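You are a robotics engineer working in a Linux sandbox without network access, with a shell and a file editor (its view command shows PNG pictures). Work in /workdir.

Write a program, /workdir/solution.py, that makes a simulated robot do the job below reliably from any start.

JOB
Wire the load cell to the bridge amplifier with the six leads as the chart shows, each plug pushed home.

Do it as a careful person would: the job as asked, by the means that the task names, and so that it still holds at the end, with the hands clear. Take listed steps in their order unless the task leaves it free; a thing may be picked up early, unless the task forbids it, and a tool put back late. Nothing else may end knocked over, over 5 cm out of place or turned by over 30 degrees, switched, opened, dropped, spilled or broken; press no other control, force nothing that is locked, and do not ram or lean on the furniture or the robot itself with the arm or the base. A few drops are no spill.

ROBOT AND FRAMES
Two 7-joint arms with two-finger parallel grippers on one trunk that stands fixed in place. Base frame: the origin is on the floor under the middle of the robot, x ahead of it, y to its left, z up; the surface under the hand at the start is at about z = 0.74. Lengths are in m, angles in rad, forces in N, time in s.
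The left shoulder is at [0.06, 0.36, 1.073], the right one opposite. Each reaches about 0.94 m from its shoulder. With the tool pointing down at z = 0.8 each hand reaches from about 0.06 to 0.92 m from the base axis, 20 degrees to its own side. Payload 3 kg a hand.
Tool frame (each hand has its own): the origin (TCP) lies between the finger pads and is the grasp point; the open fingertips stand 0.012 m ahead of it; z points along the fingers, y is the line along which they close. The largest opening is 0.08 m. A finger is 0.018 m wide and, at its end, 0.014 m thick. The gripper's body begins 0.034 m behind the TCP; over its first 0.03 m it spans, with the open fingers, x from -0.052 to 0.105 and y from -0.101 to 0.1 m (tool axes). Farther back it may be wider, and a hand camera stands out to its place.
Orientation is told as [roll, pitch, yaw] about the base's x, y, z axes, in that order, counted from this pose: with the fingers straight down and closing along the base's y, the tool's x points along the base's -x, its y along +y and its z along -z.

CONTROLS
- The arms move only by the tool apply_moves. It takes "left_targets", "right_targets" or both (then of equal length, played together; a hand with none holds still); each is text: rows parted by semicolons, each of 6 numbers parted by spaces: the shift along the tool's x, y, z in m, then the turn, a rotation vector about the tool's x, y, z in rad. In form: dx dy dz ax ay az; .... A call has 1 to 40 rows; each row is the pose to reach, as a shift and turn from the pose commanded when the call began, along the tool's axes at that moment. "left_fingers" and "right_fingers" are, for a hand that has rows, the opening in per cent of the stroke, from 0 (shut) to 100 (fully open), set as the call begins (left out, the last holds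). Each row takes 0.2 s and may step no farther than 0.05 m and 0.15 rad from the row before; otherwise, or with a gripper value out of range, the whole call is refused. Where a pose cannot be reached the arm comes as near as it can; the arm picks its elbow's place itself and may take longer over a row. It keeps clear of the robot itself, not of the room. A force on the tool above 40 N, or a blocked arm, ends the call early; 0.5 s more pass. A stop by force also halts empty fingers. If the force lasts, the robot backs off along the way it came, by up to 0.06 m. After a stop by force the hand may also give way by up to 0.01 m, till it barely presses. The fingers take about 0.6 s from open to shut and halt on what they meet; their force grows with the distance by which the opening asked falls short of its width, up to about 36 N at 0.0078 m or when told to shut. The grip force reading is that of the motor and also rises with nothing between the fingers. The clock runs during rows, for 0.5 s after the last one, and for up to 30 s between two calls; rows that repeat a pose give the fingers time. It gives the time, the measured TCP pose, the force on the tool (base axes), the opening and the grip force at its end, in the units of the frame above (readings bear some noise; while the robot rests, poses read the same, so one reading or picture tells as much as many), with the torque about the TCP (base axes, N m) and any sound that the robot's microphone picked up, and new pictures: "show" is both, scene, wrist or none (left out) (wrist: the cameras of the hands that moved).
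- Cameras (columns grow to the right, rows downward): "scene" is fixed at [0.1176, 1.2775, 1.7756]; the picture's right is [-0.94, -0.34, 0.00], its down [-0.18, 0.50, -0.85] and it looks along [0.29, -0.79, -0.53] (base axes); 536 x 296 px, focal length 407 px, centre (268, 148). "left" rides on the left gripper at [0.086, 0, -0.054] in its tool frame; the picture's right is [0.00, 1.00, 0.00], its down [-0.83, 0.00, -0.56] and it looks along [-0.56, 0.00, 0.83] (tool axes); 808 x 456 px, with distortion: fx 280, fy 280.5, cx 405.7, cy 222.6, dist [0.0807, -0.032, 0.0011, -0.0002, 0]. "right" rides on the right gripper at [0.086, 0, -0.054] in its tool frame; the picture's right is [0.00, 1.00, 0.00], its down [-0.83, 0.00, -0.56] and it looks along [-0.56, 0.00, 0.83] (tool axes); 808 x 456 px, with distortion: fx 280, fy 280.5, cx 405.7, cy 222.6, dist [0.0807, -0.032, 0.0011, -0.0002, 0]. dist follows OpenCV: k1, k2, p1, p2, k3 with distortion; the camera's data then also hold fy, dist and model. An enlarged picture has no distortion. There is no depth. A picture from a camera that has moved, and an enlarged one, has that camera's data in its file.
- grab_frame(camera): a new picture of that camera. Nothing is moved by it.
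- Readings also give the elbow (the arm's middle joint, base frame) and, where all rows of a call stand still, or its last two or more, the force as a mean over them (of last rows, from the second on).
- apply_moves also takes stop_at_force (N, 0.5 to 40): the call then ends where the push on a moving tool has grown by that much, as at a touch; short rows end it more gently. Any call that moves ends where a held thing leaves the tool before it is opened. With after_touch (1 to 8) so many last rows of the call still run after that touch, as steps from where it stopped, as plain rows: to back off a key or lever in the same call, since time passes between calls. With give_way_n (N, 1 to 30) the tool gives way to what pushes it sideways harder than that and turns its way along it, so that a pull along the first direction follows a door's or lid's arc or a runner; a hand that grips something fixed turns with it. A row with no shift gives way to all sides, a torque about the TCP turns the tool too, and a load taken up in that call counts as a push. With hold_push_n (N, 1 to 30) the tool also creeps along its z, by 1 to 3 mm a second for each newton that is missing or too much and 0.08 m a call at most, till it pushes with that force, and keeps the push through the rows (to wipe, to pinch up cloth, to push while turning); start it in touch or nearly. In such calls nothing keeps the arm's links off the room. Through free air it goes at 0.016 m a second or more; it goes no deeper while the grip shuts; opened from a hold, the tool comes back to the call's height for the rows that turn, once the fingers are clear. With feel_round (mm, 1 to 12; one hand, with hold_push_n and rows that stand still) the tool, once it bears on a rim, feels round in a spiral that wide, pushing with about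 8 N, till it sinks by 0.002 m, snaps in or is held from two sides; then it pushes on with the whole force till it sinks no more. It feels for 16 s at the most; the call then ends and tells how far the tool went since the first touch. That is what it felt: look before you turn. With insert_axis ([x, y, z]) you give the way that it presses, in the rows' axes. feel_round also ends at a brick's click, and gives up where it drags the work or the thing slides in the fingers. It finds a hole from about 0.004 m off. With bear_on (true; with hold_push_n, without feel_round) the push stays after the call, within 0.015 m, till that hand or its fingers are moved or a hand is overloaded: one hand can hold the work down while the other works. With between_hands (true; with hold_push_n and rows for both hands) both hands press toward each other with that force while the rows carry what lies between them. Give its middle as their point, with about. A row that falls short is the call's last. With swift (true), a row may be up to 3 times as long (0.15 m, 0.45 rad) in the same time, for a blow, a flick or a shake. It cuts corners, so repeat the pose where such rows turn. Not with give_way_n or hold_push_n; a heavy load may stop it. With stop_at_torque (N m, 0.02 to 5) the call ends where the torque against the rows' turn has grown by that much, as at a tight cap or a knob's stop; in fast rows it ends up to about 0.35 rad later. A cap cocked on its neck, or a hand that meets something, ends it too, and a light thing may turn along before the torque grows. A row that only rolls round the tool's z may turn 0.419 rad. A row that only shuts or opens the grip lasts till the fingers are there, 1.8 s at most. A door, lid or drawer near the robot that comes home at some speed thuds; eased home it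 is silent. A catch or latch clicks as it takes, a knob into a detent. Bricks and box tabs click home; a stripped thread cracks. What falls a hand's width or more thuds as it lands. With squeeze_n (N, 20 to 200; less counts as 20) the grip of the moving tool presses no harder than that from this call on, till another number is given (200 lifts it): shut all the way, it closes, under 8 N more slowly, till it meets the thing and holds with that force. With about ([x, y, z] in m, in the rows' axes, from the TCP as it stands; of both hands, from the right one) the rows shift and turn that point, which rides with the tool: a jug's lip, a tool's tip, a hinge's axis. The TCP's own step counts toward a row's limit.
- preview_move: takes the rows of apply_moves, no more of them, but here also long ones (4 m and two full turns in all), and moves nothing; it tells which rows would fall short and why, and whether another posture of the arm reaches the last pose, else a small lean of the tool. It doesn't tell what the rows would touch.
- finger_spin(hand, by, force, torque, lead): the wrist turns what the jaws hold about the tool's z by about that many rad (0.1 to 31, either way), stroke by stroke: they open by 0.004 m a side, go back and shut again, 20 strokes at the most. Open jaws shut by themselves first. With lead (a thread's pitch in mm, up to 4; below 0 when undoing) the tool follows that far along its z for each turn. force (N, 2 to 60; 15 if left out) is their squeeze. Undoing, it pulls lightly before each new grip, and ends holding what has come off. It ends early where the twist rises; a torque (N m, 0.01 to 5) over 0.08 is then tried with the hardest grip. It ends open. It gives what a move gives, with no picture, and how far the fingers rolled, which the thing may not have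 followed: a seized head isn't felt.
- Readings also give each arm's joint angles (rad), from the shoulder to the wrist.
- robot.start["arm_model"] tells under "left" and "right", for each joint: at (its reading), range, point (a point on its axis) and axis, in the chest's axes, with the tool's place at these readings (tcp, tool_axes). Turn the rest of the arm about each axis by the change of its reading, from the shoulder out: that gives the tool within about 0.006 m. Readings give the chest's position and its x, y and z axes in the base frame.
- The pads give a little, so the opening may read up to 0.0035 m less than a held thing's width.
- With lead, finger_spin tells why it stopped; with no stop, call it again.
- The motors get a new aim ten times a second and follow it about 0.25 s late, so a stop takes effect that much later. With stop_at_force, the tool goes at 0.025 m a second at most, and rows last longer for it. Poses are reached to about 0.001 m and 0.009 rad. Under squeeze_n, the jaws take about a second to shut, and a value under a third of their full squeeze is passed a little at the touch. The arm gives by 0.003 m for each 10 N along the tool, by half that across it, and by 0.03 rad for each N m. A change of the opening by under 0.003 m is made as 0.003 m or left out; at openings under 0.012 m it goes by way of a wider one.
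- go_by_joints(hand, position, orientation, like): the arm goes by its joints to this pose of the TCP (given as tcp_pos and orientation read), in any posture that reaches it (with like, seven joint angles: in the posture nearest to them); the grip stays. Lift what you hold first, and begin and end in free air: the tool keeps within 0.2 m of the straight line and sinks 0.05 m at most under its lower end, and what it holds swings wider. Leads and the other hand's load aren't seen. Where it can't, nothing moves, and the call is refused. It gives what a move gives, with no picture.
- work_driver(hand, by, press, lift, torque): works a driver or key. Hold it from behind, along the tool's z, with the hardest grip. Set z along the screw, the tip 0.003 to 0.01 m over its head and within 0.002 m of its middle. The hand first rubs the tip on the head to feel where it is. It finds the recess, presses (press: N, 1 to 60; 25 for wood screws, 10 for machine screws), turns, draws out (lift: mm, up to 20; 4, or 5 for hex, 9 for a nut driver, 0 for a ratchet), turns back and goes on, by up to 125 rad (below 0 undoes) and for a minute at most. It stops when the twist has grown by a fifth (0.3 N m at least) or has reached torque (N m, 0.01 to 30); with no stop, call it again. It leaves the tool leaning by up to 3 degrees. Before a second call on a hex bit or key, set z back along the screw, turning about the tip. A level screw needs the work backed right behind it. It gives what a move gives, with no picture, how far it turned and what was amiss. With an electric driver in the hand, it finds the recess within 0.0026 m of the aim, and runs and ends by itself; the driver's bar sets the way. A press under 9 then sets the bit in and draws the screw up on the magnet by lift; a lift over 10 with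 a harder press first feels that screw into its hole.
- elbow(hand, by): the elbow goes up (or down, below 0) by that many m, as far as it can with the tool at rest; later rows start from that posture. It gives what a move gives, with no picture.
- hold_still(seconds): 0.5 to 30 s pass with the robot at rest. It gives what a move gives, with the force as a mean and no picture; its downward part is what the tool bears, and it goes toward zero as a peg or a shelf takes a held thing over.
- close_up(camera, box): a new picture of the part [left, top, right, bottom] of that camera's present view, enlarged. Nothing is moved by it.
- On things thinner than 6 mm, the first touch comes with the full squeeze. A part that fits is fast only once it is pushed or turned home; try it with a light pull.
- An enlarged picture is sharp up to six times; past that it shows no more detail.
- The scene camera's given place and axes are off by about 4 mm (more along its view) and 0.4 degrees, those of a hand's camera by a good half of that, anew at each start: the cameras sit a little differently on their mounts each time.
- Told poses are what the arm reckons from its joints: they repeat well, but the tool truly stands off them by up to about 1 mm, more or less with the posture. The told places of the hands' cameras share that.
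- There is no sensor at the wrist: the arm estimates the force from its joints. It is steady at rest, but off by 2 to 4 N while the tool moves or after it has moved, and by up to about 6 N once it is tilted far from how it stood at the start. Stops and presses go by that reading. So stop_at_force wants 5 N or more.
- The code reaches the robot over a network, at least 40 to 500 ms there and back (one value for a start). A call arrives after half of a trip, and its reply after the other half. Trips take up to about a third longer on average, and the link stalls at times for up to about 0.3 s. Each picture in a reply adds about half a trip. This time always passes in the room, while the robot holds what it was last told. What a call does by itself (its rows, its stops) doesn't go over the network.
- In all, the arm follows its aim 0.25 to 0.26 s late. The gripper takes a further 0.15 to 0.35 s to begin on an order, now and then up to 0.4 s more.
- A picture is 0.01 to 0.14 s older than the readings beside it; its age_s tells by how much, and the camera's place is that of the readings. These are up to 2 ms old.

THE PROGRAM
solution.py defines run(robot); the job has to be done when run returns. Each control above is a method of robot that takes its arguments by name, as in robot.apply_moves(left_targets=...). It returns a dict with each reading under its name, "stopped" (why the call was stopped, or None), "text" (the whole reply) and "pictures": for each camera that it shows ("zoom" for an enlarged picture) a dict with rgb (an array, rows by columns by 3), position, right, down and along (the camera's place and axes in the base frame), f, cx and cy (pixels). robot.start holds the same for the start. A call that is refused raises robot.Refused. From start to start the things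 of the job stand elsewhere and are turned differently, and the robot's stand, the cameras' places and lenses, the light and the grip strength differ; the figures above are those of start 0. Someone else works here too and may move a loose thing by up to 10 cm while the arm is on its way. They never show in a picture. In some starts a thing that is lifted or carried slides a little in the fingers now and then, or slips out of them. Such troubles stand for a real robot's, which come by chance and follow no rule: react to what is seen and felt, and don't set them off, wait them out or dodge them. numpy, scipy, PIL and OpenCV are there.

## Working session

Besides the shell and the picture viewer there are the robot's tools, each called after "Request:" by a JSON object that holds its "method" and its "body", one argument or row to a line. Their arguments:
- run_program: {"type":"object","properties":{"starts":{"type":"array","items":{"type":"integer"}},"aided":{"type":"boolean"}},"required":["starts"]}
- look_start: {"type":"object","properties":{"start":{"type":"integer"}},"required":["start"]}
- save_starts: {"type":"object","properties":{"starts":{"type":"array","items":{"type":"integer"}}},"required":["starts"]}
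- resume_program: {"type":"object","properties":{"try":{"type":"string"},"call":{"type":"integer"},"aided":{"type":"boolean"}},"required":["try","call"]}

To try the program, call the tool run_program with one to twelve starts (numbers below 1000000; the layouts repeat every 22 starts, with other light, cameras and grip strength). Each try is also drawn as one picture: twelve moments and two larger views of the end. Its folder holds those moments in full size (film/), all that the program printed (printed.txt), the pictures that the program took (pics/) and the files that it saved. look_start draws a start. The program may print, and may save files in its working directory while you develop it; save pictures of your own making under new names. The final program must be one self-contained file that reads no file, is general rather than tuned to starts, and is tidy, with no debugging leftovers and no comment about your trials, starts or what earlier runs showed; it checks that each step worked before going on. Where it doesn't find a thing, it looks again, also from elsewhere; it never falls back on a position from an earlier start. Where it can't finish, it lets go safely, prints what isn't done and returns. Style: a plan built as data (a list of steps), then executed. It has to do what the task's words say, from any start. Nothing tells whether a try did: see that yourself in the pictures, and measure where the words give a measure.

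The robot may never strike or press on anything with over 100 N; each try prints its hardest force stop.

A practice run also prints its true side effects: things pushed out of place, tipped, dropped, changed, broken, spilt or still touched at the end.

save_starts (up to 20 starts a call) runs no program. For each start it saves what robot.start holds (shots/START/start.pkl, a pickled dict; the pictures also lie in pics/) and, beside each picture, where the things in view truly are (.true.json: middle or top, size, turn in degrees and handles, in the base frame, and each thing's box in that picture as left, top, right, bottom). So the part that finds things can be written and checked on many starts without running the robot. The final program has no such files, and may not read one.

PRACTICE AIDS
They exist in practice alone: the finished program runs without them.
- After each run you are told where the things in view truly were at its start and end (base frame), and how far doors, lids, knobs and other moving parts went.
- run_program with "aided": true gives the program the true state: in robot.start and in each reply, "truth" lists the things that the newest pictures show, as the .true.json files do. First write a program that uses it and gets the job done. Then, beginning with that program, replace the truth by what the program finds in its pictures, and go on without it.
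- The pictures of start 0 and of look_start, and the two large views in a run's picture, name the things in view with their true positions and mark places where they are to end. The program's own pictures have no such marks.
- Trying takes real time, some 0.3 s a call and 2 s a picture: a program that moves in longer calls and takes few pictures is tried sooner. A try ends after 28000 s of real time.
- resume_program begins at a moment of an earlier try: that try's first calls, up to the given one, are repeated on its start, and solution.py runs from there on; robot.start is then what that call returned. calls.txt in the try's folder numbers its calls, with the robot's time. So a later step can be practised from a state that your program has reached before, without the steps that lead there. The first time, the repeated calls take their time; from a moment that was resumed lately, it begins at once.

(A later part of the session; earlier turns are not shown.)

```bash
cd /workdir && cat src/60_grips.py src/65_held.py src/68_plugging.py
```

```text
# ---------------------------------------------------------------- where the hand can take hold

TILT = rad(30)              # leans the gripper's body away from the panels
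GRIP_BEHIND = 0.009         # from the middle of a plug's body back to the tool's origin
GRIP_HEIGHT = 0.0101        # from a gripped plug's axis up to the tool's origin
TRAVEL = BENCH + 0.14       # height at which a hand clears the instruments
HOIST = BENCH + 0.52        # height at which a lead that is held by one plug hangs free
OVERHANG = 0.05             # how far a cord stands out from the fingers before it hangs down
RIGHTMOST = -0.47           # keeps a low hand away from the oven
PARKED = {hand: pose([0.52, 0.47 * SIDE[hand], 1.10]) for hand in HANDS}

# Where the tool touches an instrument to lean it (in the instrument's frame), and its yaw and tilt there.
TIPPING_HOLDS = {("cell", 1): ((0.021, 0.012, 0.107), rad(10), rad(45)),
                 ("cell", -1): ((0.0765, 0.007, 0.113), rad(20), rad(33)),
                 ("amplifier", 1): ((-0.015, -0.015, 0.097), 0.0, rad(45))}


def cloud(low, high):
    axes = [np.linspace(a, b, int((b - a) / 0.012) + 2) for a, b in zip(low, high)]
    return np.stack(np.meshgrid(*axes), -1).reshape(-1, 3)


# Fingers, slide rail, body, connector, camera and flange of a hand, in its tool frame.
HAND = np.concatenate([cloud([-0.01, -0.026, -0.034], [0.01, 0.026, 0.0]), cloud([-0.02, -0.1, -0.05], [0.02, 0.1, -0.034]),
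                       cloud([-0.03, -0.103, -0.12], [0.03, 0.103, -0.06]), cloud([-0.052, -0.016, -0.08], [-0.03, 0.016, -0.044]),
                       cloud([0.075, -0.016, -0.064], [0.088, 0.016, -0.046]), cloud([0.075, -0.016, -0.08], [0.105, 0.016, -0.064]),
                       cloud([-0.052, -0.03, -0.12], [-0.03, 0.03, -0.09])])


def hand_points(target):
    return target[:3] + HAND @ attitude(*target[3:]).T


@dataclass
class Grip:
    """A way to take hold of a lead. The plug that is meant lies `tail` along the cord, ahead unless `backward`."""
    hand: str
    pose: np.ndarray
    opening: float
    plug: Plug
    cost: float
    tail: float = 0.0
    backward: bool = False
    skew: float = 0.0


def lowest(tilt):
    """Height of the tool's origin with the fingertips just off the bench."""
    return BENCH + 0.012 * np.cos(tilt) + 0.009 * abs(np.sin(tilt)) + 0.0008


def plug_pose(plug, backward=False, tilt=TILT, skew=0.0):
    place = plug.centre if backward else plug.at(-GRIP_BEHIND)
    return pose([*place[:2], lowest(tilt)], plug.yaw + np.pi * backward + skew, tilt)


def socket_pose(box, index, lie=np.zeros(4)):
    """The tool's pose with its plug home in a socket. `lie` is the plug's shift and pitch against a good grip."""
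    axes = attitude(box.yaw, TILT - lie[3]) @ attitude(0, TILT).T
    middle = box.sockets()[index] - BODY / 2 * box.inward
    return pose(middle - axes @ (lie[:3] + [GRIP_BEHIND, 0, -GRIP_HEIGHT]), box.yaw, TILT - lie[3])


def tipping_poses(box, way):
    """Poses in which shut fingers come to an instrument, and lean it backward (1) or forward (-1) on two feet."""
    touch, yaw, tilt = TIPPING_HOLDS[box.name, way]
    pivot = np.array([BOX_DEPTH / 2 + way * 0.041, 0, 0])
    ahead = np.array([way, 0, 0])
    places = [touch - 0.007 * ahead, touch + 0.003 * ahead,
              pivot + Rotation.from_euler("y", way * rad(12)).apply(touch - pivot) + 0.004 * ahead]
    return [pose(box.world(place), box.yaw + yaw, tilt) for place in places]


def pushing_poses(box, leftward, distance):
    """Poses in which shut fingers come to one end of an instrument's panel, touch it and push it back."""
    steps = ((-0.008, 0), (0.003, 0), (distance + 0.004, -distance / (2 * leftward)))
    return [pose(box.at(inward - 0.0146, leftward, 0.036), box.yaw + turn, rad(40)) for inward, turn in steps]


def overhung(points, ends):
    """How deep points lie within the ground on which a lead may fall that hangs between these two ends."""
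    return CORD_LENGTH + 0.01 - sum(np.linalg.norm(points - end, axis=-1) for end in ends)


def finger_ground(target, inner, opening):
    """The patches of bench on which the fingers come down and close."""
    ahead, aside = np.meshgrid(np.linspace(-0.010, 0.011, 12), np.linspace(inner, opening / 2 + 0.016, 10))
    aside = np.array([aside, -aside])
    return target[:3] + ahead[..., None] * heading(target[3]) + aside[..., None] * heading(target[3] + np.pi / 2)


class Planner:
    """Chooses grips and free spots from a survey. `anchors` tells where the leads that are plugged in are held."""

    def __init__(self, hands, boxes, survey, bench, anchors, tried):
        self.hands, self.boxes, self.survey, self.bench = hands, boxes, survey, bench
        self.anchors, self.tried = anchors, tried
        self.clutter = survey.clutter()
        self.off_boxes = np.min([box.distance(survey.grid) for box in boxes.values()], 0)
        behind = survey.grid[..., 0] > min(box.middle[0] for box in boxes.values()) + 0.05
        self.off_others = ndimage.distance_transform_edt(bench | ~behind | (self.off_boxes < 0.04)) * survey.step

    def room(self, target):
        """The least gap between a hand at this pose and the things that stand on the bench."""
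        points = hand_points(target)
        inside = points.clip(self.survey.grid[0, 0], self.survey.grid[-2, -2])
        return min(self.survey.sample(self.off_others, inside).min() - 0.008, *(box.distance(points).min() for box in self.boxes.values()))

    def strain(self, hand, target):
        """From 0 for an easy pose of the arm to 1 and more for one that it cannot be trusted to reach."""
        twist = abs(wrap(target[3] - self.hands.bearing(hand, target) + SIDE[hand] * rad(45)))
        slack = self.hands.slack(hand, target)
        wrist = target[:3] - 0.1 * attitude(*target[3:])[:, 2]
        apart = np.linalg.norm((wrist - PARKED[OTHER[hand]][:3])[:2])
        return max((0.09 - slack) / 0.08, (slack - 0.38) / 0.06, (twist - rad(115)) / rad(40), (0.30 - apart) / 0.05, 0)

    def litter(self, layer, target, inner, opening):
        """The share of the fingers' ground that is covered; what lies at its outer edge is only nudged aside."""
        covered = self.survey.sample(layer, finger_ground(target, inner, opening)) > 0.35
        return np.average(covered.mean((0, 2)), weights=[1] * 7 + [0.6, 0.3, 0.15])

    def girth(self, colour, target, opening):
        """How much of a lead's colour lies between the open fingers, as a width."""
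        ahead, aside = np.meshgrid(np.linspace(-0.011, 0.011, 8), np.linspace(-1, 1, 21) * (opening / 2 + 0.002))
        between = target[:3] + ahead[..., None] * heading(target[3]) + aside[..., None] * heading(target[3] + np.pi / 2)
        return self.survey.sample(self.survey.shares[colour], between).mean() * np.ptp(aside)

    def crossing(self, plug):
        """The other leads that lie across a plug or against it."""
        band = [plug.at(ahead) + aside * heading(plug.yaw + np.pi / 2)
                for ahead in np.linspace(-0.016, 0.026, 22) for aside in (-0.008, 0.008)]
        return [colour for colour, share in self.survey.shares.items()
                if colour != plug.colour and self.survey.sample(share, band).max() > 0.45]

    def within_cord(self, colour, tail, poses):
        """Whether a lead that is held `tail` from its loose plug reaches these poses from its other end."""
        return colour not in self.anchors or all(
            np.linalg.norm(target[:3] - self.anchors[colour]) < CORD_LENGTH - 1.15 * tail for target in poses)

    def grips(self, target, opening, plug, cost, **kind):
        if self.room(target) < 0.005:
            return []
        cost += 1.5 * sum(grip.plug.colour == plug.colour and np.linalg.norm((grip.pose - target)[:2]) < 0.012 for grip in self.tried)
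        return [Grip(hand, self.hands.unwound(hand, target), opening, plug, cost + self.strain(hand, target), **kind)
                for hand in HANDS if self.strain(hand, target) < 1]

    def plug_grips(self, plug, backward=False):
        doubt = 25 * max(0.5 - plug.score, 0) + sum(2.5 if colour in self.anchors else 0.6 for colour in self.crossing(plug))
        grips = []
        for tilt in (0.0, rad(25)) if backward else (TILT,):
            for skew, opening in ((0, 0.018), (rad(20), 0.025), (rad(-20), 0.025)):
                target = plug_pose(plug, backward, tilt, skew)
                cost = 30 * self.litter(self.clutter, target, opening / 2, opening) + backward + 2 * abs(skew)
                grips += self.grips(target, opening, plug, cost + doubt, backward=backward, skew=skew)
        return grips

    def cord_grips(self, plug):
        points, yaws = self.survey.cord(plug.colour)
        tails = along_cord(plug.centre, points)
        others, grips = self.survey.clutter(but=plug.colour), []
        strand = np.percentile([self.girth(plug.colour, pose(point, yaw), 0.016) for point, yaw in zip(points, yaws)] or [1], 30)
        for point, yaw, tail in zip(points, yaws, tails):
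            if not (0.04 < tail < 0.33 and self.within_cord(plug.colour, tail, [point + max(tail + 0.04, 0.14) * UP])):
                continue
            nearer = points[np.where(np.linalg.norm(points - point, axis=1) < 0.022, tails, np.inf).argmin()]
            yaw += np.pi * ((nearer - point) @ heading(yaw) < 0)
            for skew, opening in ((0, 0.016), (rad(35), 0.028), (rad(-35), 0.028)):
                for backward in (False, True):
                    target = pose([*point[:2], lowest(rad(10))], yaw + skew + np.pi * backward, rad(10))
                    litter = self.litter(others, target, 0, opening) + self.litter(self.clutter, target, opening / 2, opening)
                    doubled = max(self.girth(plug.colour, target, opening) * np.cos(skew) / strand - 1.3, 0)
                    grips += self.grips(target, opening, plug, 1.5 + 30 * litter + 8 * doubled + 5 * tail + abs(skew) / 2,
                                        tail=tail, backward=backward)
        return grips

    def any_grips(self, plug):
        return self.plug_grips(plug) + self.plug_grips(plug, backward=True) + self.cord_grips(plug)

    def curl(self, plug, other):
        """To which side of a plug (1 is left) the bend in its cord brings the lead's other plug."""
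        points, _ = self.survey.cord(plug.colour)
        halfway = points[abs(along_cord(plug.centre, points) - 0.235) < 0.015]
        bend = halfway.mean(0) if len(halfway) else plug.at(-0.22)
        return 1 if np.cross(plug.centre - bend, other.centre - bend)[2] > 0 else -1

    def pinning(self, plugs):
        """Name of the instrument under which the cord between these two plugs vanishes, or None."""
        points, _ = self.survey.cord(plugs[0].colour)
        traced = np.isfinite([along_cord(plug.centre, points) for plug in plugs])
        gaps = {name: box.distance(points[traced.any(0)]).min(initial=1) for name, box in self.boxes.items()}
        name = min(gaps, key=gaps.get)
        return name if gaps[name] < 0.03 and not traced.all(0).any() else None

    def drawing_out(self, grip, other, box):
        """The pose to which a pinned lead is drawn along the bench, so that it lies stretched from its other plug."""
        start = shifted(grip.pose, 0.02 * UP)
        ways = np.array([heading(yaw) for yaw in np.arange(0, 2 * np.pi, rad(3))])
        ends = other.centre + (0.42 - grip.tail) * ways
        plugs = ends + grip.plug.centre - grip.pose[:3]
        inland = self.survey.sample(ndimage.distance_transform_edt(self.bench) * self.survey.step, plugs)
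        space = self.survey.sample(self.space(other.colour), plugs).clip(0, 0.05)
        for index in np.argsort(-space - 0.085 * ways @ unit(heading(other.yaw) - box.inward)):
            end = pose([*ends[index, :2], start[2]], *start[3:])
            if inland[index] > 0.07 and end[0] > 0.36 and self.passable(grip.hand, np.linspace(start, end, 9)[2:]):
                return start, end
        raise Setback(f"there is no room to draw out the {other.colour} lead")

    def space(self, colour):
        """How far each place of the bench is from anything but this lead."""
        return ndimage.distance_transform_edt(self.bench & (cv2.blur(self.survey.clutter(but=colour), (3, 3)) < 0.25)) * self.survey.step

    def landings(self, colour, side, near, anchor, drapes=()):
        """Bare places where a plug of this lead may be laid, away from the `drapes`, the best first.

        The plug points ahead or to the `side` to which its cord curls. The cord is to reach `anchor` without crossing it.
        """
        space = self.space(colour)
        spots = self.survey.grid[::8, ::8].reshape(-1, 3)
        base = (-0.02 * np.linalg.norm(spots - near, axis=1) - (0.14 - self.survey.sample(self.off_boxes, spots)).clip(0)
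                - (0.42 - spots[:, 0]).clip(0) - (spots[:, 0] - 0.68).clip(0) - 0.15 * (abs(spots[:, 1]) - 0.2).clip(0))
        for ends in drapes:
            base -= (overhung(spots, ends) + 0.04).clip(0) + 0.05 * np.linalg.norm(spots - near, axis=1) / len(drapes)
        found = []
        for yaw in side * rad([68, 38, 0]):
            score = base + np.min([self.survey.sample(space, spots + d * heading(yaw)) for d in (-0.015, 0.015)], 0).clip(0, 0.06)
            if anchor is not None:
                run = (anchor - spots + 0.1 * heading(yaw)) * [1, 1, 0]
                length = np.linalg.norm(run, axis=1)
                beside = 0.1 * side * np.cross(run, heading(yaw))[:, 2] / length
                score -= (length - 0.27).clip(0) + 0.5 * (0.06 - beside).clip(0)
            found += [Plug(colour, spots[i], yaw, score[i]) for i in np.argsort(-score)[:150]]
        return sorted(found, key=lambda plug: -plug.score)

    def passable(self, hand, poses):
        return all(self.strain(hand, target) < 1 and (target[2] > TRAVEL or self.room(target) > 0.01) for target in poses)

    def laying_out(self, grip, side, anchor):
        """Poses that let the free plug of a lead, held by its other plug, touch down and tip over on a bare place."""
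        for plug in self.landings(grip.plug.colour, side, grip.plug.centre, anchor):
            over = pose([*(plug.at(0.04) + OVERHANG * heading(0))[:2], HOIST], 0, TILT)
            poses = [over, shifted(over, -0.13 * heading(plug.yaw) - 0.15 * UP)]
            if self.passable(grip.hand, poses):
                log("landing", plug)
                return poses
        raise Setback(f"there is no room to lay out the {grip.plug.colour} lead")

    def laying_down(self, grip, side, drapes):
        """Poses that lay the plug that a grip is meant for on a bare place, and end on the bench."""
        colour, overhang = grip.plug.colour, min(grip.tail, OVERHANG)
        for plug in self.landings(colour, side, grip.plug.centre, self.anchors.get(colour), drapes):
            for outward in plug.yaw + (rad([90, -90]) if grip.tail > 0.14 else np.zeros(1)):
                place = plug.at(0.03 * (grip.tail > 0.08)) - overhang * heading(outward)
                over = self.hands.unwound(grip.hand, pose([*place[:2], BENCH + grip.tail + 0.04],
                                                          outward + np.pi * grip.backward, grip.pose[4]))
                down = shifted(over, (overhang - grip.tail) * heading(plug.yaw) + (lowest(over[4]) + 0.002 - over[2]) * UP)
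                if (abs(over[3] - self.hands.pose(grip.hand)[3]) < rad(190) and self.passable(grip.hand, [over, down])
                        and self.within_cord(colour, grip.tail, [over, down])):
                    log("landing", plug)
                    return over, down
        raise Setback(f"there is no room to lay down the {colour} lead")


# ---------------------------------------------------------------- a plug between the fingers

# In the tool frame, y towards the viewer: the outer face of the near fingertip, and the edges of the two dark pads.
FINGERTIP = 0.001 * np.array([(x, 19.3, z) for x, z in ((-8.9, -5), (-8.9, 9.3), (-6, 12), (6, 12), (8.9, 9.3), (8.9, -5))])
PAD_EDGES = 0.001 * np.array([((9, 14.6, -5.6), (9, 14.6, 8)), ((9, -14.6, -5.6), (9, -14.6, 0)),
                              ((9, -14.6, -5.6), (7, -14.6, -5.6)), ((7, -14.6, -5.6), (5, -14.6, -5.6))])

# Places along a plug's pin, body, sleeve and cord, and the radius at each.
PROFILE = 0.001 * np.r_[np.linspace((17.5, 1.85), (26, 1.85), 7), np.linspace((-13.5, 6), (13.5, 6), 16),
                        np.linspace((-15.7, 3.8), (-22.5, 2.7), 7), [(-24.5, 1.8), (-26, 1.8)]]


def outline_contrast(picture, points, normals, shifts):
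    """How plainly the picture has edges along an outline, for each of its shifts."""
    moved = points + shifts[:, None]
    inner, outer = (np.log(picture.sample(moved + gap * normals) + 12) for gap in (-0.0003, 0.0003))
    contrast = np.tanh(np.linalg.norm(inner - outer, axis=-1) / 0.3)
    return np.where(picture.sample(moved, picture.hidden) > 0, 0.45, contrast).mean(1)


def spread(first, second, reaches, step):
    """Shifts on a grid along two directions."""
    a, b = np.meshgrid(*(np.arange(-reach, reach + step / 2, step) for reach in reaches))
    return a.reshape(-1, 1) * first + b.reshape(-1, 1) * second


def tie_to_fingers(picture, tool):
    """Shift a picture of the other hand till that hand's fingers are where its arm has them; hide the near one."""
    axes = attitude(*tool[3:])
    sight = picture.position - tool[:3]
    axes = axes * [1, np.sign(sight @ axes[:, 1]), 1]
    first, last = (tool[:3] + np.r_[ends, PAD_EDGES[:, i]] @ axes.T for i, ends in enumerate((FINGERTIP[:-1], FINGERTIP[1:])))
    normals = np.tile([unit(np.cross(run, sight)) for run in last - first], (6, 1))
    shifts = spread(axes[:, 0], axes[:, 2], (0.004, 0.004), 0.00015)
    scores = outline_contrast(picture, np.linspace(first, last, 8)[1:-1].reshape(-1, 3), normals, shifts)
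    picture.position = picture.position - shifts[np.argmax(scores - ((shifts / 0.015) ** 2).sum(1))]
    finger = np.r_[FINGERTIP, FINGERTIP - [0, 0, 0.02]] * [1.07, 1, 1.05]
    picture.hide(tool[:3] + np.r_[finger, finger - [0, 0.014, 0]] @ axes.T)


def plug_outline(middle, axis, eye):
    """Points and outward normals along the outline of a plug that is seen from the side and a little behind."""
    across = unit(np.cross(axis, middle - eye))
    flanks = np.array([across, -across])[:, None]
    turn = np.linspace(0.7, np.pi - 0.7, 8)[:, None]
    ends = [middle + along * axis + radius * (np.cos(turn) * across + np.sin(turn) * bulge)
            for along, radius, bulge in ((0.0146, 0.0055, np.cross(axis, across)), (0.0263, 0.00185, axis))]
    points = np.concatenate([*(middle + PROFILE[:, :1] * axis + PROFILE[:, 1:] * flanks), *ends])
    return points, np.concatenate([*np.repeat(flanks, len(PROFILE), 1), *[0.5 * np.cos(turn) * across + axis] * 2])


def held_plug(picture, tool):
    """How a plug lies in the fingers, seen from the side: its shift and pitch against a good grip, and how plainly."""
    picture.rgb = cv2.GaussianBlur(picture.rgb, (0, 0), 1.2)
    tie_to_fingers(picture, tool)
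    ahead, _, up = level = attitude(0, TILT) @ attitude(*tool[3:]).T
    middle = tool[:3] + GRIP_BEHIND * ahead - GRIP_HEIGHT * up
    best = (0, np.zeros(3), 0.0)
    for pitches, reaches, step in ((np.arange(-30, 30.1, 1.2), (0.008, 0.004), 0.0004), (np.arange(-1.5, 1.6, 0.25), (0.0008, 0.0006), 0.0001)):
        shifts = best[1] + spread(ahead, up, reaches, step)
        for pitch in best[2] + rad(pitches):
            outline = plug_outline(middle, np.cos(pitch) * ahead + np.sin(pitch) * up, picture.position)
            scores = outline_contrast(picture, *outline, shifts)
            if scores.max() > best[0]:
                best = scores.max(), shifts[scores.argmax()], pitch
    return np.r_[level @ best[1], best[2]], best[0]


# ---------------------------------------------------------------- pushing a plug home

PUSH = 8.5                                      # less than it takes to shift the amplifier
TWIST = rad(11)
SWAY = np.array([0.55, 1, 0.55, 0, -0.55, -1, -0.55, 0])
FIRM_LIE = np.array([0, 0, 0.002, rad(-6)])     # deeper in the fingers than a plug can be taken off the bench
STAYS = 0.007                                   # a plug that is this near home stays in when it is let go


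class Plugging:
    """One plug's way into its socket.

    Pushed straight, a plug goes so stiffly that the light amplifier would slide off. So it is twisted to and fro
    about its pin under a gentle push, while the hand gives way sideways.
    """

    def __init__(self, hands, hand, boxes, name, index):
        self.hands, self.hand, self.box, self.index = hands, hand, boxes[name], index
        self.obstacles = [replace(box, filled=box.filled - {index}) if box is self.box else box for box in boxes.values()]
        self.socket = self.box.sockets()[index]
        self.axes = np.array([self.box.inward, self.box.leftward, UP])
        self.snaps, self.unloaded = hands.heard.count("snap"), hands.force(hand)

    @property
    def pose(self):
        return self.hands.pose(self.hand)

    @property
    def snapped(self):
        return self.hands.heard.count("snap") > self.snaps

    @property
    def push(self):
        return self.axes @ (self.unloaded - self.hands.force(self.hand))

    def move(self, *waypoints, **options):
        return self.hands.move(self.hand, *waypoints, **options)

    def rolled(self, start, roll):
        """The pose turned about the socket's axis to this roll."""
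        turn = Rotation.from_rotvec((roll - start[5]) * self.box.inward)
        return pose(self.socket + turn.apply(start[:3] - self.socket), start[3], start[4], roll)

    def short_of(self, home):
        return self.axes @ (self.rolled(home, self.pose[5]) - self.pose)[:3]

    def swing(self, start):
        """The middle and the reach of the twisting for which the hand has room at this pose."""
        def clear(roll):
            points = hand_points(self.rolled(start, roll))
            return points[:, 2].min() > BENCH + 0.004 and all(box.distance(points).min() > 0.001 for box in self.obstacles)

        rolls = [roll for roll in rad(np.arange(-23, 24, 2)) if clear(roll)] or [start[5]]
        reach = min(TWIST, np.ptp(rolls) / 2)
        return np.clip(0, rolls[0] + reach, rolls[-1] - reach), reach

    def twisting(self, step, middle, reach):
        """Poses that make a step (inward, leftward, up) while they roll the plug to and fro."""
        return [shifted(self.rolled(self.pose, roll), share * np.dot(step, self.axes))
                for share, roll in zip(np.linspace(0.3, 1, len(SWAY)), middle + reach * SWAY)]

    def home(self, lie):
        """The tool's pose with the plug home, rolled away from what stands beside the socket."""
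        level = socket_pose(self.box, self.index, lie)
        return self.rolled(level, self.swing(level)[0])

    def settle(self, target):
        """Close in on a pose, against the friction in the joints."""
        for share in (1, 0.7):
            self.move(self.pose + share * (target - self.pose), speed=0.006)
        self.unloaded = self.hands.force(self.hand)

    def feed(self, home):
        """Work the plug on till it snaps in, misses the hole, slides in the fingers or leaves the hand no room."""
        trace = []
        for _ in range(22):
            (gap, _, low), (push, aside, _) = self.short_of(home), self.push
            middle, reach = self.swing(shifted(self.pose, 0.002 * self.box.inward))
            trace.append(f"{gap*1000:.1f}:{push:.0f}" + (f"({np.degrees(middle):.0f}~{np.degrees(reach):.0f})" if abs(middle) > 0.01 or reach < TWIST - 0.01 else ""))
            if self.snapped or gap > PIN - 0.003 and push > 7 or gap < -0.005 or reach < rad(4):
                break
            advance = np.clip(0.0005 * (PUSH + 1 - push), -0.001, 0.002)
            sway = (middle, reach) if gap < PIN - 0.003 else (home[5], 0)
            if not self.move(*self.twisting([advance, -0.0002 * aside * (push > 4), 0.6 * (low + 0.0003)], *sway)):
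                break
        log("  push", *trace, "SNAP" if self.snapped else "NO", self.push.round(1), low)

    def enter(self, home):
        """Bring the pin into the hole and feed it; tells whether it is far enough in to be let go."""
        inward = self.box.inward
        if self.move(shifted(home, 0.02 * UP - (PIN + 0.008) * inward), shifted(home, -(PIN + 0.007) * inward), speed=0.05):
            self.settle(shifted(home, -(PIN + 0.004) * inward))
            self.move(shifted(home, (0.002 - PIN) * inward), speed=0.012)
            self.feed(home)
        return self.snapped or self.short_of(home)[0] < STAYS

    def take_anew(self):
        """Grip a plug that droops in the socket, level it and feed it; tells whether there was one."""
        home = self.home(FIRM_LIE)
        level = shifted(home, -0.004 * self.box.inward)
        drooped = level + pose(-0.0014 * UP, tilt=rad(3))
        self.move(opening=0.018)
        self.move(shifted(drooped, (self.pose - drooped)[2] / 2 * UP), drooped, speed=0.02)
        self.settle(drooped)
        self.move(opening=0)
        found = self.hands.opening(self.hand) > 0.009
        if found:
            self.move(level, speed=0.003)
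            self.feed(home)
        return found

    def withdraw(self, home):
        """Work the pin out again, but rather leave it than drag the instrument along; tells whether it is out."""
        for _ in range(8):
            if self.short_of(home)[0] > PIN + 0.002:
                return True
            self.move(*self.twisting([-np.clip(0.0005 * (PUSH + self.push[0]), 0, 0.004), 0, 0], *self.swing(self.pose)))
        return False
```

```bash
cd /workdir && cat src/70_job.py; cat devtail.py devres.py dev.py t_case.py
```

```text
# ---------------------------------------------------------------- the job

# Places (x, y to the hand's own side, z) and tilts from which the hands' cameras survey the bench.
LOOKOUTS = [((0.53, 0.22, 1.15), rad(-20)), ((0.45, 0.28, 1.12), rad(-25)), ((0.64, 0.34, 1.08), rad(-10))]
BOX_SIDE = {"cell": 1, "amplifier": -1}
SEARCH = [(0, 0), (0, 0.0015), (0.0013, -0.0008), (-0.0013, -0.0008)]     # leftward and upward from a socket's middle


class Job:
    def __init__(self, robot):
        self.hands = Hands(robot)
        self.boxes = {}
        self.bench = None
        self.order = list(COLOURS)
        self.pinned = {}
        self.seated = set()
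        self.tried = []

    def socket(self, colour, name):
        """Index of the socket that the chart gives a lead on this instrument."""
        cell, _, amplifier = CHART[COLOURS.index(colour)]
        return LABELS[name].index(cell if name == "cell" else amplifier)

    def open_ends(self, colour):
        return [name for name in LABELS if (colour, name) not in self.seated]

    # ---- moving

    def route(self, hand, target):
        """Waypoints that bring a hand to a pose over everything on the bench."""
        start = self.hands.pose(hand)
        return [shifted(end, max(TRAVEL - end[2], 0) * UP) for end in (start, target)] + [target]

    def anchor(self, colour, name):
        """Where the cord leaves a plug that is in its socket."""
        return self.boxes[name].sockets()[self.socket(colour, name)] - 0.05 * self.boxes[name].inward

    def go(self, hand, *waypoints, **options):
        if not self.hands.move(hand, *waypoints, **options):
            raise Setback("a move was stopped: " + self.hands.reply["stopped"])

    def reached(self, hand, target):
        miss = self.hands.pose(hand) - target
        return np.linalg.norm(miss[:3]) < 0.01 and abs(miss[3:]).max() < 0.06

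    def travel(self, targets, **options):
        if not self.hands.move_both({hand: self.route(hand, target) for hand, target in targets.items()}, **options):
            raise Setback("a move was stopped: " + self.hands.reply["stopped"])
        for hand, target in targets.items():
            if not self.reached(hand, target):
                raise Setback(f"the {hand} arm fell short")

    def stand(self, place, tilt):
        targets = {hand: camera_pose(np.multiply(place, [1, SIDE[hand], 1]), 0, tilt) for hand in HANDS}
        if any(self.hands.twisted(hand) for hand in HANDS):
            self.park()
        self.travel(targets, opening=STROKE)

    def park(self):
        """Put down what the hands still hold, and take them well clear of the work."""
        hands = self.hands
        for hand in sorted(HANDS, key=hands.holds):
            if hands.holds(hand):
                here = hands.pose(hand)
                if here[2] > BENCH + 0.045:
                    hands.move(hand, *self.route(hand, pose([min(here[0], 0.6), here[1], TRAVEL], *here[3:])), speed=0.1)
                self.put_down(hand)
            if not self.reached(hand, PARKED[hand]):
                any(hands.move(hand, *self.route(hand, PARKED[hand]), speed=speed) for speed in (0.2, 0.05))
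            if hands.twisted(hand) or not self.reached(hand, PARKED[hand]):
                log("untwist", hand, hands.pose(hand))
                hands.untwist(hand, PARKED[hand][:3])

    # ---- looking

    def picture(self, hand, around=None):
        picture = self.hands.picture(hand, around)
        for box in self.boxes.values():
            for low, high in box.blocks():
                picture.hide(box.world(corners(low - 0.001, high + 0.001)))
        return picture

    def locate(self, picture, name):
        """Find an instrument in a picture: where it was last seen, or else anywhere."""
        known = self.boxes.get(name)
        box = known and fit_box(known, picture)
        if not box or np.linalg.norm(box.middle - known.middle) > 0.004:
            guesses = box, known and fit_box(known, picture, reach=0.016), find_box(picture, name)
            fits = [fit for guess in guesses if guess and (fit := fit_box(guess, picture))]
            box = max(fits, key=lambda fit: fit.rings, default=None)
        if box:
            if known and np.linalg.norm(box.middle - known.middle) > 0.002: log("box", name, box.middle - known.middle, np.degrees(box.yaw - known.yaw))
            self.boxes[name] = replace(box, filled=known.filled) if known else box
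        return box

    def find_instruments(self):
        """Look at both panels; gives the picture of each."""
        found = set()
        for place in ((0.52, 0.17, 0.93), (0.48, 0.22, 0.95), (0.56, 0.15, 0.92)):
            self.stand(place, rad(25))
            pictures = [self.hands.picture(hand) for hand in HANDS]
            found |= {name for name, picture in zip(LABELS, pictures) if self.locate(picture, name)}
            if len(found) == len(LABELS):
                return dict(zip(LABELS, pictures))
        raise Setback("the instruments were not found")

    def plans(self, lookout):
        self.stand(*lookout)
        return [Plan(self.picture(hand), (0.62, 0.0), (0.36, 0.72), 0.0015) for hand in HANDS]

    def planner(self, survey):
        anchors = {colour: self.anchor(colour, name) for colour, name in self.seated}
        return Planner(self.hands, self.boxes, survey, self.bench, anchors, self.tried)

    def map_bench(self):
        """See where the bench is bare and which leads run under an instrument. Those nearest the panels go first."""
        survey = Survey([plan for lookout in LOOKOUTS[::-1] for plan in self.plans(lookout)])
        self.bench = survey.seen
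        planner, plugs = self.planner(survey), {colour: survey.plugs(colour)[:2] for colour in COLOURS}
        for colour in COLOURS:
            if len(plugs[colour]) == 2 and (name := planner.pinning(plugs[colour])):
                self.pinned[colour] = name
        middle = np.mean([box.middle for box in self.boxes.values()], 0)
        self.order.sort(key=lambda colour: max((np.linalg.norm(plug.centre - middle) for plug in plugs[colour]), default=1))
        log("order", self.order)

    def find_lead(self, colour):
        """Survey the bench, from more and more places, till the lead's loose plugs are seen."""
        plans, wanted = [], len(self.open_ends(colour))
        for lookout in LOOKOUTS:
            plans += self.plans(lookout)
            survey = Survey(plans)
            plugs = [plug for plug in survey.plugs(colour) if plug.score > 0.33][:wanted]
            if len(plugs) == wanted and plugs[-1].score > 0.47:
                break
        if not plugs:
            raise Setback(f"no loose {colour} plug is in sight")
        return self.planner(survey), plugs

    # ---- taking hold and letting go

    def aim(self, grip):
        """The grip's pose, corrected by a close look from over it."""
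        middle = grip.pose[:3] * [1, 1, 0] + BENCH * UP
        plan = Plan(self.picture(grip.hand, middle + corners([-0.06, -0.06, 0], [0.06, 0.06, 0])), middle, 0.06, 0.0005)
        if grip.tail:
            points, _ = Survey([plan]).cord(grip.plug.colour)
            aside = heading(grip.pose[3] + np.pi / 2)
            near = points[(abs((points - middle) @ heading(grip.pose[3])) < 0.007) & (abs((points - middle) @ aside) < 0.012)]
            if len(near):
                return shifted(grip.pose, np.median((near - middle) @ aside) * aside)
        else:
            for plug in plan.plugs(grip.plug.colour):
                if np.linalg.norm(plug.centre - grip.plug.centre) < 0.018 and abs(wrap(plug.yaw - grip.plug.yaw)) < rad(20):
                    return self.hands.unwound(grip.hand, plug_pose(plug, grip.backward, grip.pose[4], grip.skew))
        raise Setback(f"the {grip.plug.colour} lead is not where it was seen")

    def take(self, planner, grip):
        hands, hand = self.hands, grip.hand
        self.tried.append(grip)
        self.travel({**PARKED, hand: shifted(grip.pose, 0.125 * UP + 0.015 * heading(grip.pose[3]))}, opening=grip.opening)
        target = self.aim(grip)
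        if planner.room(target) < 0.002:
            raise Setback(f"there is no room for the hand at the {grip.plug.colour} lead")
        hands.move(hand, shifted(target, 0.09 * UP), shifted(target, 0.012 * UP), speed=0.1)
        hands.move(hand, target, speed=0.015, stop_at_force=6)
        hands.move(hand, opening=0)
        least, most = (0.001, 0.0055) if grip.tail else (0.009, 0.0125)
        if not least < hands.opening(hand) < most:
            hands.move(hand, opening=grip.opening)
            raise Setback(f"the fingers did not close on the {grip.plug.colour} lead alone")

    def let_go(self, hand, away=0):
        self.hands.move(hand, opening=0.02)
        self.hands.move(hand, shifted(self.hands.pose(hand), 0.04 * UP + away), speed=0.08)

    def put_down(self, hand):
        here = self.hands.pose(hand)
        self.hands.move(hand, shifted(here, (lowest(here[4]) + 0.002 - here[2]) * UP), speed=0.012, stop_at_force=6)
        self.let_go(hand)

    def lift(self, grip, *waypoints):
        """Raise a lead gently; if it catches on something, put it back."""
        start = self.hands.pose(grip.hand)
        if not self.hands.move(grip.hand, *waypoints, stop_at_force=10):
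            if self.hands.holds(grip.hand):
                self.go(grip.hand, shifted(start, min(self.hands.pose(grip.hand)[2] - start[2], 0.14) * UP), shifted(start, 0.012 * UP), speed=0.1)
                self.put_down(grip.hand)
            raise Setback(f"the {grip.plug.colour} lead did not come up freely")

    def lay_down(self, planner, grip, drapes=()):
        """Bring the plug of the held lead to a bare place and let go."""
        hand = grip.hand
        over, down = planner.laying_down(grip, BOX_SIDE[self.open_ends(grip.plug.colour)[0]], drapes)
        start, height = self.hands.pose(hand), max(over[2], TRAVEL)
        self.lift(grip, *(shifted(end, (height - end[2]) * UP) for end in (start, over)))
        self.go(hand, over, shifted(down, 0.012 * UP), speed=0.1)
        self.put_down(hand)

    def relocate(self, planner, grips, drapes=()):
        if not grips:
            raise Setback("no hand can get at a lead")
        grip = min(grips, key=lambda grip: grip.cost)
        log("relocate", grip)
        self.take(planner, grip)
        self.lay_down(planner, grip, drapes)

    def lay_out(self, planner, grip, name, curl):
        """Hoist a lead by the plug that is meant for this instrument, and lay its other plug ready."""
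        over, lowered = planner.laying_out(grip, curl, self.anchor(grip.plug.colour, name))
        start = self.hands.pose(grip.hand)
        self.lift(grip, shifted(start, 0.14 * UP), shifted((2 * start + over) / 3, 0.2 * UP), over)
        self.go(grip.hand, lowered, speed=0.1)

    # ---- getting ready

    def draw_out(self, planner, plugs, box):
        """Lean the instrument with the right hand while the left one draws the lead out from under it."""
        hands, colour = self.hands, plugs[0].colour
        near, far = (pick(plugs, key=lambda plug: box.local(plug.centre)[0]) for pick in (min, max))
        grips = [grip for plug in plugs for grip in planner.any_grips(plug) if grip.hand == "left"]
        if not grips:
            raise Setback(f"no hand can get at the {colour} lead")
        grip = min(grips, key=lambda grip: grip.cost - 2 * grip.backward + 0.5 * (grip.plug is far))
        start, end = planner.drawing_out(grip, near if grip.plug is far else far, box)
        bend = box.local((near.at(-0.19) + far.at(-0.19)) / 2)
        ways = [tipping_poses(box, way) for way in ((1, -1) if bend[0] < 0.06 else (-1, 1)) if (box.name, way) in TIPPING_HOLDS]
        log("draw out", plugs, grip, end, bend, [min(hands.slack("right", target) for target in way) for way in ways])
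        self.take(planner, grip)
        self.go("left", start, speed=0.05)
        for clear, touching, leaning in ways:
            if min(hands.slack("right", target) for target in (clear, leaning)) < 0.003:
                continue
            self.travel({"right": shifted(clear, 0.05 * UP)}, opening=0)
            drawn = (hands.move("right", clear, speed=0.02, stop_at_force=8)
                     and hands.move("right", touching, speed=0.003, stop_at_force=30)
                     and hands.move("right", leaning, speed=0.01, stop_at_force=25)
                     and hands.move("left", end, stop_at_force=10))
            log("drawn", drawn, hands.pose("left") - end, hands.force("left"), hands.force("right"))
            hands.move("right", touching, clear, speed=0.01)
            self.travel({"right": PARKED["right"]})
            if drawn:
                del self.pinned[colour]
                break
        self.put_down("left")

    def free(self, colour):
        if colour in self.pinned:
            self.draw_out(*self.find_lead(colour), self.boxes[self.pinned[colour]])
            self.find_instruments()
            self.map_bench()
        if colour in self.pinned:
            raise Setback(f"the {colour} lead still runs under the {self.pinned[colour]}")

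    def make_room(self, name):
        """Push back the other instrument's near end if it stands so far forward that it is in the hand's way."""
        other = next(other for other in LABELS if other != name)
        index = 5 if BOX_SIDE[name] > 0 else 0
        for _ in range(2):
            box, near = self.boxes[name], self.boxes[other]
            ahead = -box.local(near.at(0, BOX_SIDE[name] * BOX_WIDTH / 2, 0))[0]
            if ahead < 0.012 or Plugging(self.hands, "right", self.boxes, name, index).swing(socket_pose(box, index, FIRM_LIE))[1] > rad(10.5):
                return
            clear, touching, pushed = pushing_poses(near, BOX_SIDE[name] * 0.1, ahead - 0.004)
            log("push back", other, ahead, self.hands.slack("right", pushed))
            self.travel({**PARKED, "right": shifted(clear, 0.04 * UP - 0.005 * near.inward)}, opening=0, speed=0.15)
            all(self.hands.move("right", target, speed=speed, stop_at_force=limit)
                for target, speed, limit in ((clear, 0.02, 8), (touching, 0.003, 30), (pushed, 0.008, 30)))
            log("pushed", self.hands.force("right"))
            self.go("right", clear, speed=0.03)
            self.find_instruments()
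        raise Setback(f"the {other} is still in the way")

    def drape(self, colour):
        return [self.anchor(colour, name) for name in LABELS]

    def clear_way(self, rank):
        """See that each later lead has a plug beyond the ground on which this one will fall."""
        if len(self.open_ends(self.order[rank])) < 2:
            return
        survey = None
        for later, colour in enumerate(self.order[rank + 1:], rank + 1):
            survey = survey or Survey(self.plans(LOOKOUTS[0]))
            plugs = survey.plugs(colour)[:len(self.open_ends(colour))]
            if plugs and all(overhung(plug.centre, self.drape(self.order[rank])) > 0 for plug in plugs):
                planner, survey = self.planner(survey), None
                log("clear", plugs)
                self.relocate(planner, [grip for plug in plugs for grip in planner.any_grips(plug)],
                              [self.drape(earlier) for earlier in self.order[rank:later]])

    # ---- plugging in

    def hover(self, colour, name):
        box = self.boxes[name]
        return shifted(socket_pose(box, self.socket(colour, name)), 0.04 * UP - (PIN + 0.025) * box.inward)

    def look_at(self, hand, name):
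        if not self.locate(self.hands.picture(hand), name):
            raise Setback(f"the {name} is not where it was seen")
        return self.boxes[name]

    def approach(self, hand, colour, name):
        """Carry a plug to over its socket, and see that the instrument still stands there."""
        for _ in range(3):
            hover = self.hover(colour, name)
            self.travel({hand: shifted(hover, (TRAVEL - hover[2]) * UP)}, speed=0.15)
            self.look_at(hand, name)
            if np.linalg.norm((self.hover(colour, name) - hover)[:3]) < 0.01:
                return
        raise Setback(f"the {name} does not stay in one place")

    def lie(self, hand):
        """See how the plug lies in the fingers, with the other hand's camera beside it."""
        hands, here = self.hands, self.hands.pose(hand)
        watcher, side, fits = OTHER[hand], -SIDE[hand], []
        for behind in (0.125, 0.15):
            place = here[:3] - behind * heading(here[3]) + 0.32 * heading(here[3] + side * np.pi / 2)
            place = [place[0], max(place[1], RIGHTMOST), TRAVEL + 0.02]
            self.travel({watcher: camera_pose(place, here[3] - side * rad(65), rad(38))}, opening=STROKE)
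            fits.append(held_plug(hands.picture(watcher, here[:3] + corners([-0.035, 0, -0.035], [0.05, 0, 0.02])), here))
            log("lie", np.r_[fits[-1][0][:3] * 1000, np.degrees(fits[-1][0][3])].round(1), fits[-1][1])
            if fits[-1][1] > 0.58:
                break
        return max(fits, key=lambda fit: fit[1])[0]

    def insert(self, hand, colour, name):
        self.approach(hand, colour, name)
        for leftward, upward in SEARCH:
            self.go(hand, self.hover(colour, name), speed=0.06)
            lie, box = self.lie(hand), self.look_at(hand, name)
            if not (self.hands.holds(hand) and rad(17) < TILT - lie[3] < rad(49)):
                raise Setback(f"the {colour} plug does not lie well in the fingers")
            plugging = Plugging(self.hands, hand, self.boxes, name, self.socket(colour, name))
            home = shifted(plugging.home(lie), leftward * box.leftward + upward * UP)
            if plugging.enter(home) or not plugging.withdraw(home):
                return self.finish(plugging, colour)
        raise Setback(f"the {colour} plug did not go into its socket")

    def finish(self, plugging, colour):
        """See that a plug that stands in its socket goes home, and let go of it."""
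        box = plugging.box
        stands = all(plugging.snapped or plugging.take_anew() for _ in range(3))
        box.filled = box.filled | {plugging.index} if stands else box.filled - {plugging.index}
        if plugging.snapped:
            self.seated.add((colour, box.name))
        self.let_go(plugging.hand, -0.015 * box.inward)
        if not plugging.snapped:
            raise Setback(f"the {colour} plug did not go home")

    def ways_to_plug(self, planner, plugs, ends):
        """Cost, grip, instrument and curl of each way to take one of these plugs straight to its socket."""
        for plug, other in zip(plugs, plugs[::-1]):
            curl = planner.curl(plug, other) if other is not plug else 0
            for grip in planner.plug_grips(plug):
                for name in ends:
                    home = socket_pose(self.boxes[name], self.socket(plug.colour, name))
                    strain = planner.strain(grip.hand, home)
                    if strain < 1 and (grip.hand == "right" or home[1] > RIGHTMOST + 0.29):
                        yield grip.cost + strain + 1.5 * (curl == BOX_SIDE[name]), grip, name, curl or -BOX_SIDE[name]

    def connect(self, rank):
        """Plug in both ends of a lead; where neither plug lies handy, lay one anew."""
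        colour = self.order[rank]
        for _ in range(7):
            ends = self.open_ends(colour)
            if not ends:
                return
            planner, plugs = self.find_lead(colour)
            log(colour, plugs)
            ways = list(self.ways_to_plug(planner, plugs, ends))
            handy = [way for way in ways if way[1].cost < 2]
            if not handy:
                grips = [grip for plug in plugs for grip in planner.any_grips(plug)]
                handy = [way for way in ways if way[1].cost <= min(grip.cost for grip in grips)]
            if not handy:
                self.relocate(planner, grips)
                continue
            _, grip, name, curl = min(handy, key=lambda way: way[0])
            log("direct", name, grip, "twisted" * (curl == BOX_SIDE[name]))
            self.take(planner, grip)
            try:
                if len(ends) == 2:
                    self.lay_out(planner, grip, name, curl)
                else:
                    self.lift(grip, shifted(self.hands.pose(grip.hand), 0.12 * UP))
                self.insert(grip.hand, colour, name)
            except Setback as trouble:
                log("trouble", trouble)
                if self.hands.holds(grip.hand):
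                    self.lay_down(planner, grip)
                raise
        raise Setback(f"the {colour} lead did not come to lie handy")

    # ---- checking

    def press_home(self, colour, name):
        """Take hold of a plug that stands in its socket, and push it."""
        hands, index = self.hands, self.socket(colour, name)
        hand = max(HANDS, key=lambda hand: hands.slack(hand, socket_pose(self.boxes[name], index)))
        self.travel({**PARKED, hand: self.hover(colour, name)}, opening=0.02, speed=0.1)
        self.look_at(hand, name)
        self.finish(Plugging(hands, hand, self.boxes, name, index), colour)

    def inspect(self):
        """Strike off the plugs that have left their sockets, and press those that were not heard to go home."""
        for name, picture in self.find_instruments().items():
            box = self.boxes[name]
            box.filled = frozenset(index for index in box.filled if not vacant(picture, box, index))
        standing = {(colour, name) for colour in COLOURS for name in LABELS if self.socket(colour, name) in self.boxes[name].filled}
        self.seated &= standing
        log("inspect", len(standing), len(self.seated), self.hands.heard.count("snap"), self.hands.heard.count("pop"))
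        for end in sorted(standing - self.seated):
            self.press_home(*end)

    def attempt(self, step, *arguments):
        """Carry out a step of the plan; after a setback, clear the hands, look round and begin the step anew."""
        for again in (False, True, True, True):
            try:
                if again:
                    self.park()
                    self.inspect()
                return step(*arguments)
            except (Setback, self.hands.robot.Refused) as trouble:
                print(trouble)


def run(robot):
    job = Job(robot)
    wiring = [(step, rank) for rank in range(len(CHART)) for step in (job.clear_way, job.connect)]
    plan = [(job.find_instruments,), (job.map_bench,),
            *((job.free, colour) for colour in COLOURS), *((job.make_room, name) for name in LABELS),
            *wiring, (job.inspect,), *wiring, (job.inspect,), (job.park,)]
    for step in plan:
        job.attempt(*step)
    missing = [f"{colour} lead to the {name}" for colour in COLOURS for name in job.open_ends(colour)]
    print("Not done: " + ", ".join(missing) if missing else "All twelve plugs are home.")


import time as _time, pickle as _pickle, builtins as _b
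np.set_printoptions(precision=4, suppress=True, linewidth=200, legacy='1.25')
_T0=_time.time(); _S={'n':0,'t':0,'pics':0}; _F=open('log.txt','w'); _J=open('joints.txt','w')
_MAXSET=4
class _Abort(Exception): pass
def log(*a):
    _b.print(f"[{_S['n']} {_S['t']:.0f}s]",*[round(float(v),4) if isinstance(v,(float,np.floating)) else v for v in a],file=_F,flush=True)
def print(*a):
    log('PRINT',*a)
    if isinstance(a[0],Exception):
        _S.setdefault('set',[]).append(f"{_S['n']}:{str(a[0])[:60]}")
        if len(_S['set'])>=_MAXSET and not _S.get('loud'): raise _Abort()
    if _S.get('loud') or str(a[0]).startswith(('Not done','All ')): _b.print(f"[{_S['n']}]",*[str(v).replace(' lead to the ','>') for v in a])
Plug.__repr__=lambda p:f"<{p.colour} {p.centre[0]:.3f},{p.centre[1]:.3f} {np.degrees(p.yaw):.0f}d s{p.score:.2f}>"
Grip.__repr__=lambda g:f"<{g.hand} {g.pose[0]:.3f},{g.pose[1]:.3f} {np.degrees(g.pose[3]):.0f}d/{np.degrees(g.pose[4]):.0f} cost {g.cost:.2f} tail {g.tail:.2f} {'back' if g.backward else ''}>"
class _Proxy:
    def __init__(s,r): s.r=r; s.start=r.start; s.Refused=r.Refused
    def __getattr__(s,k):
        f=getattr(s.r,k)
        def g(**kw):
            o=f(**kw); _S['n']+=1; _S['t']=o.get('time',_S['t']); _S['last']=o
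            if 'left_elbow' in o: _b.print(_S['n'],*[f"{h} {o[h+'_tcp_pos']} {o[h+'_orientation']} e{o[h+'_elbow']} q{o[h+'_joint angles']} f{o[h+'_wrist_force']} w{o[h+'_grip_width']}" for h in HANDS],file=_J,flush=True)
            h=[l for l in o['text'].splitlines() if l.startswith('heard')]
            if o.get('stopped') or (h and 'snap' not in h[0]): log('   !',o.get('stopped'),h)
            return o
        return g
_picture=Hands.picture
def _pic(s,hand,around=None):
    p=_picture(s,hand,around); d=dict(p.__dict__); d['rgb']=cv2.imencode('.png',d['rgb'].astype('u1'))[1]; d['hidden']=cv2.imencode('.png',d['hidden'])[1]
    d.update(hand=hand,pose=s.pose(hand),opening=s.opening(hand),truth=_S['last'].get('truth'),boxes={k:dict(v.__dict__) for k,v in _S['job'].boxes.items()},seated=set(_S['job'].seated))
    import sys; fr=sys._getframe(1)
    while fr.f_code.co_name in ('picture','<listcomp>','<dictcomp>'): fr=fr.f_back
    _pickle.dump(d,open(f"p{_S['n']:04d}_{fr.f_code.co_name}_{hand[0]}{'' if around is None else 'z'}.pk",'wb'))
    return p
Hands.picture=_pic
_init=Job.__init__
def _ji(s,r): _S['job']=s; _init(s,r)
Job.__init__=_ji
_run=run
def run(robot):
    try: _run(_Proxy(robot))
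    except _Abort: _b.print('ABORT')
    finally:
        if 'job' in _S: j=_S['job'];_b.print(len(j.seated),'seated',j.hands.heard.count('snap'),j.hands.heard.count('pop'),_S.get('set'))
        log('real',_time.time()-_T0,'cpu',_time.process_time())
def revive(robot,folder,call):
    """dev: rebuild the Job of an earlier try from its newest picture before that call"""
    import glob,pickle,json,re
    f=[g for g in sorted(glob.glob(f'/workdir/runs/{folder}/p0*.pk')+glob.glob(f'/workdir/runs/{folder}/p1*.pk')) if int(g.split('/')[-1][1:5])<=call+1][-1]
    d=pickle.load(open(f,'rb'))
    s0=pickle.load(open('/workdir/shots/0/start.pkl','rb'))
    pics={}
    folder=sorted(glob.glob(f"/workdir/runs/*_{folder.split('_')[1]}/pics/000_left.json"))[-1].split('/')[-3]
    for h in HANDS:
        pics[h]=json.load(open(f'/workdir/runs/{folder}/pics/000_{h}.json'));pics[h]['rgb']=cv2.imread(f'/workdir/runs/{folder}/pics/000_{h}.png')[:,:,::-1]
    now=robot.start if 'left_tcp_pos' in robot.start else robot.hold_still(seconds=0.5)
    robot.start={**s0,'pictures':pics}
    _S['n']=call;_S['loud']=1
    job=Job(robot);job.hands.reply=now
    job.boxes={k:Box(**v) for k,v in d['boxes'].items()};job.seated=set(d['seated'])
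    return job
import glob,pickle,json,time,sys
exec(compile(''.join(open(f).read() for f in sorted(glob.glob('/workdir/src/*.py'))),'/workdir/build.py','exec'))
open('/workdir/build.py','w').write(''.join(open(f).read() for f in sorted(glob.glob('/workdir/src/*.py'))))
np.set_printoptions(precision=4,suppress=True,linewidth=200)
def L(f): return pickle.load(open(f,'rb'))
def P(f,cal=False):
    d=L(f)
    if 'error' in d: return Picture(d,d['error'],d['tool'])
    return Picture(d,mount_error(d,0.08),tool_pose(d)[1]) if cal else Picture(d)
def show(ims,cols,name='a'):
    ims=[np.clip(i,0,255).astype('u1') for i in ims]
    while len(ims)%cols: ims.append(ims[0]*0)
    cv2.imwrite(f'/workdir/view/{name}.png',np.vstack([np.hstack(ims[i:i+cols]) for i in range(0,len(ims),cols)])[:,:,::-1])
def Q(f):
    d=L(f);p=Picture.__new__(Picture);p.__dict__.update(d);p.rgb=cv2.imdecode(d['rgb'],1).astype('f4');p.hidden=cv2.imdecode(d['hidden'],0)
    p.boxes={k:Box(**v) for k,v in d['boxes'].items()};p.file=f;return p
def log(*a): print(*a)
Plug.__repr__=lambda p:f"<{p.colour} {p.centre[0]:.3f},{p.centre[1]:.3f} {np.degrees(p.yaw):.0f}d s{p.score:.2f}>"
class FakeRobot:
    def __init__(s,i): s.start=L(f'/workdir/shots/{i}/start.pkl')
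def planner_of(run,lo=0,hi=12,start=None):
    fs=[f for f in sorted(glob.glob(f'/workdir/runs/{run}/p*plans_*.pk')) if lo<=int(f.split('/')[-1][1:5])<=hi]
    ps=[Q(f) for f in fs]
    for p in ps:
        for box in p.boxes.values():
            for low, high in box.blocks(): p.hide(box.world(corners(low - 0.001, high + 0.001)))
    sv=Survey([Plan(p,(0.62,0.0),(0.36,0.72),0.0015) for p in ps])
    i=int(run.split('start')[1].split('_')[0]) if start is None else start
    return Planner(Hands(FakeRobot(i if i<40 else i%22)),ps[-1].boxes,sv,sv.seen,{},[]),ps
def which(robot,cases):
    """dev: pick the case whose recorded pose matches the resumed state"""
    import re,ast
    now=robot.start if 'left_tcp_pos' in robot.start else robot.hold_still(seconds=0.5)
    robot.start=now
    best=None
    for c in cases:
        l=[l for l in open(f'/workdir/runs/{c[0]}/joints.txt') if int(l.split()[0])<=c[1]][-1]
        v=[np.array(ast.literal_eval(x)) for x in re.findall(r'\[.*?\]',l)]
        e=np.linalg.norm(v[0]-now['left_tcp_pos'])+np.linalg.norm(v[5]-now['right_tcp_pos'])+abs(float(l.split(' w')[-1])-now['right_grip_width'])
        if best is None or e<best[0]: best=(e,c)
    return best[1]
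def truth_of(job,hand,box,index):
    o=job.hands.robot.grab_frame(camera=hand)
    t=[x for x in o.get('truth') or [] if x['name'].endswith('plug')]
    if not t: return ''
    x=min(t,key=lambda x:np.linalg.norm(np.array(x['centre'])-box.sockets()[index]))
    l=box.local(np.array(x['centre']))
    return f"T x{l[0]*1000:.1f} y{(l[1]-SOCKET_OFFSETS[index])*1000:.1f} z{(l[2]-0.04)*1000:.1f} t{x.get('tilt')}"
```

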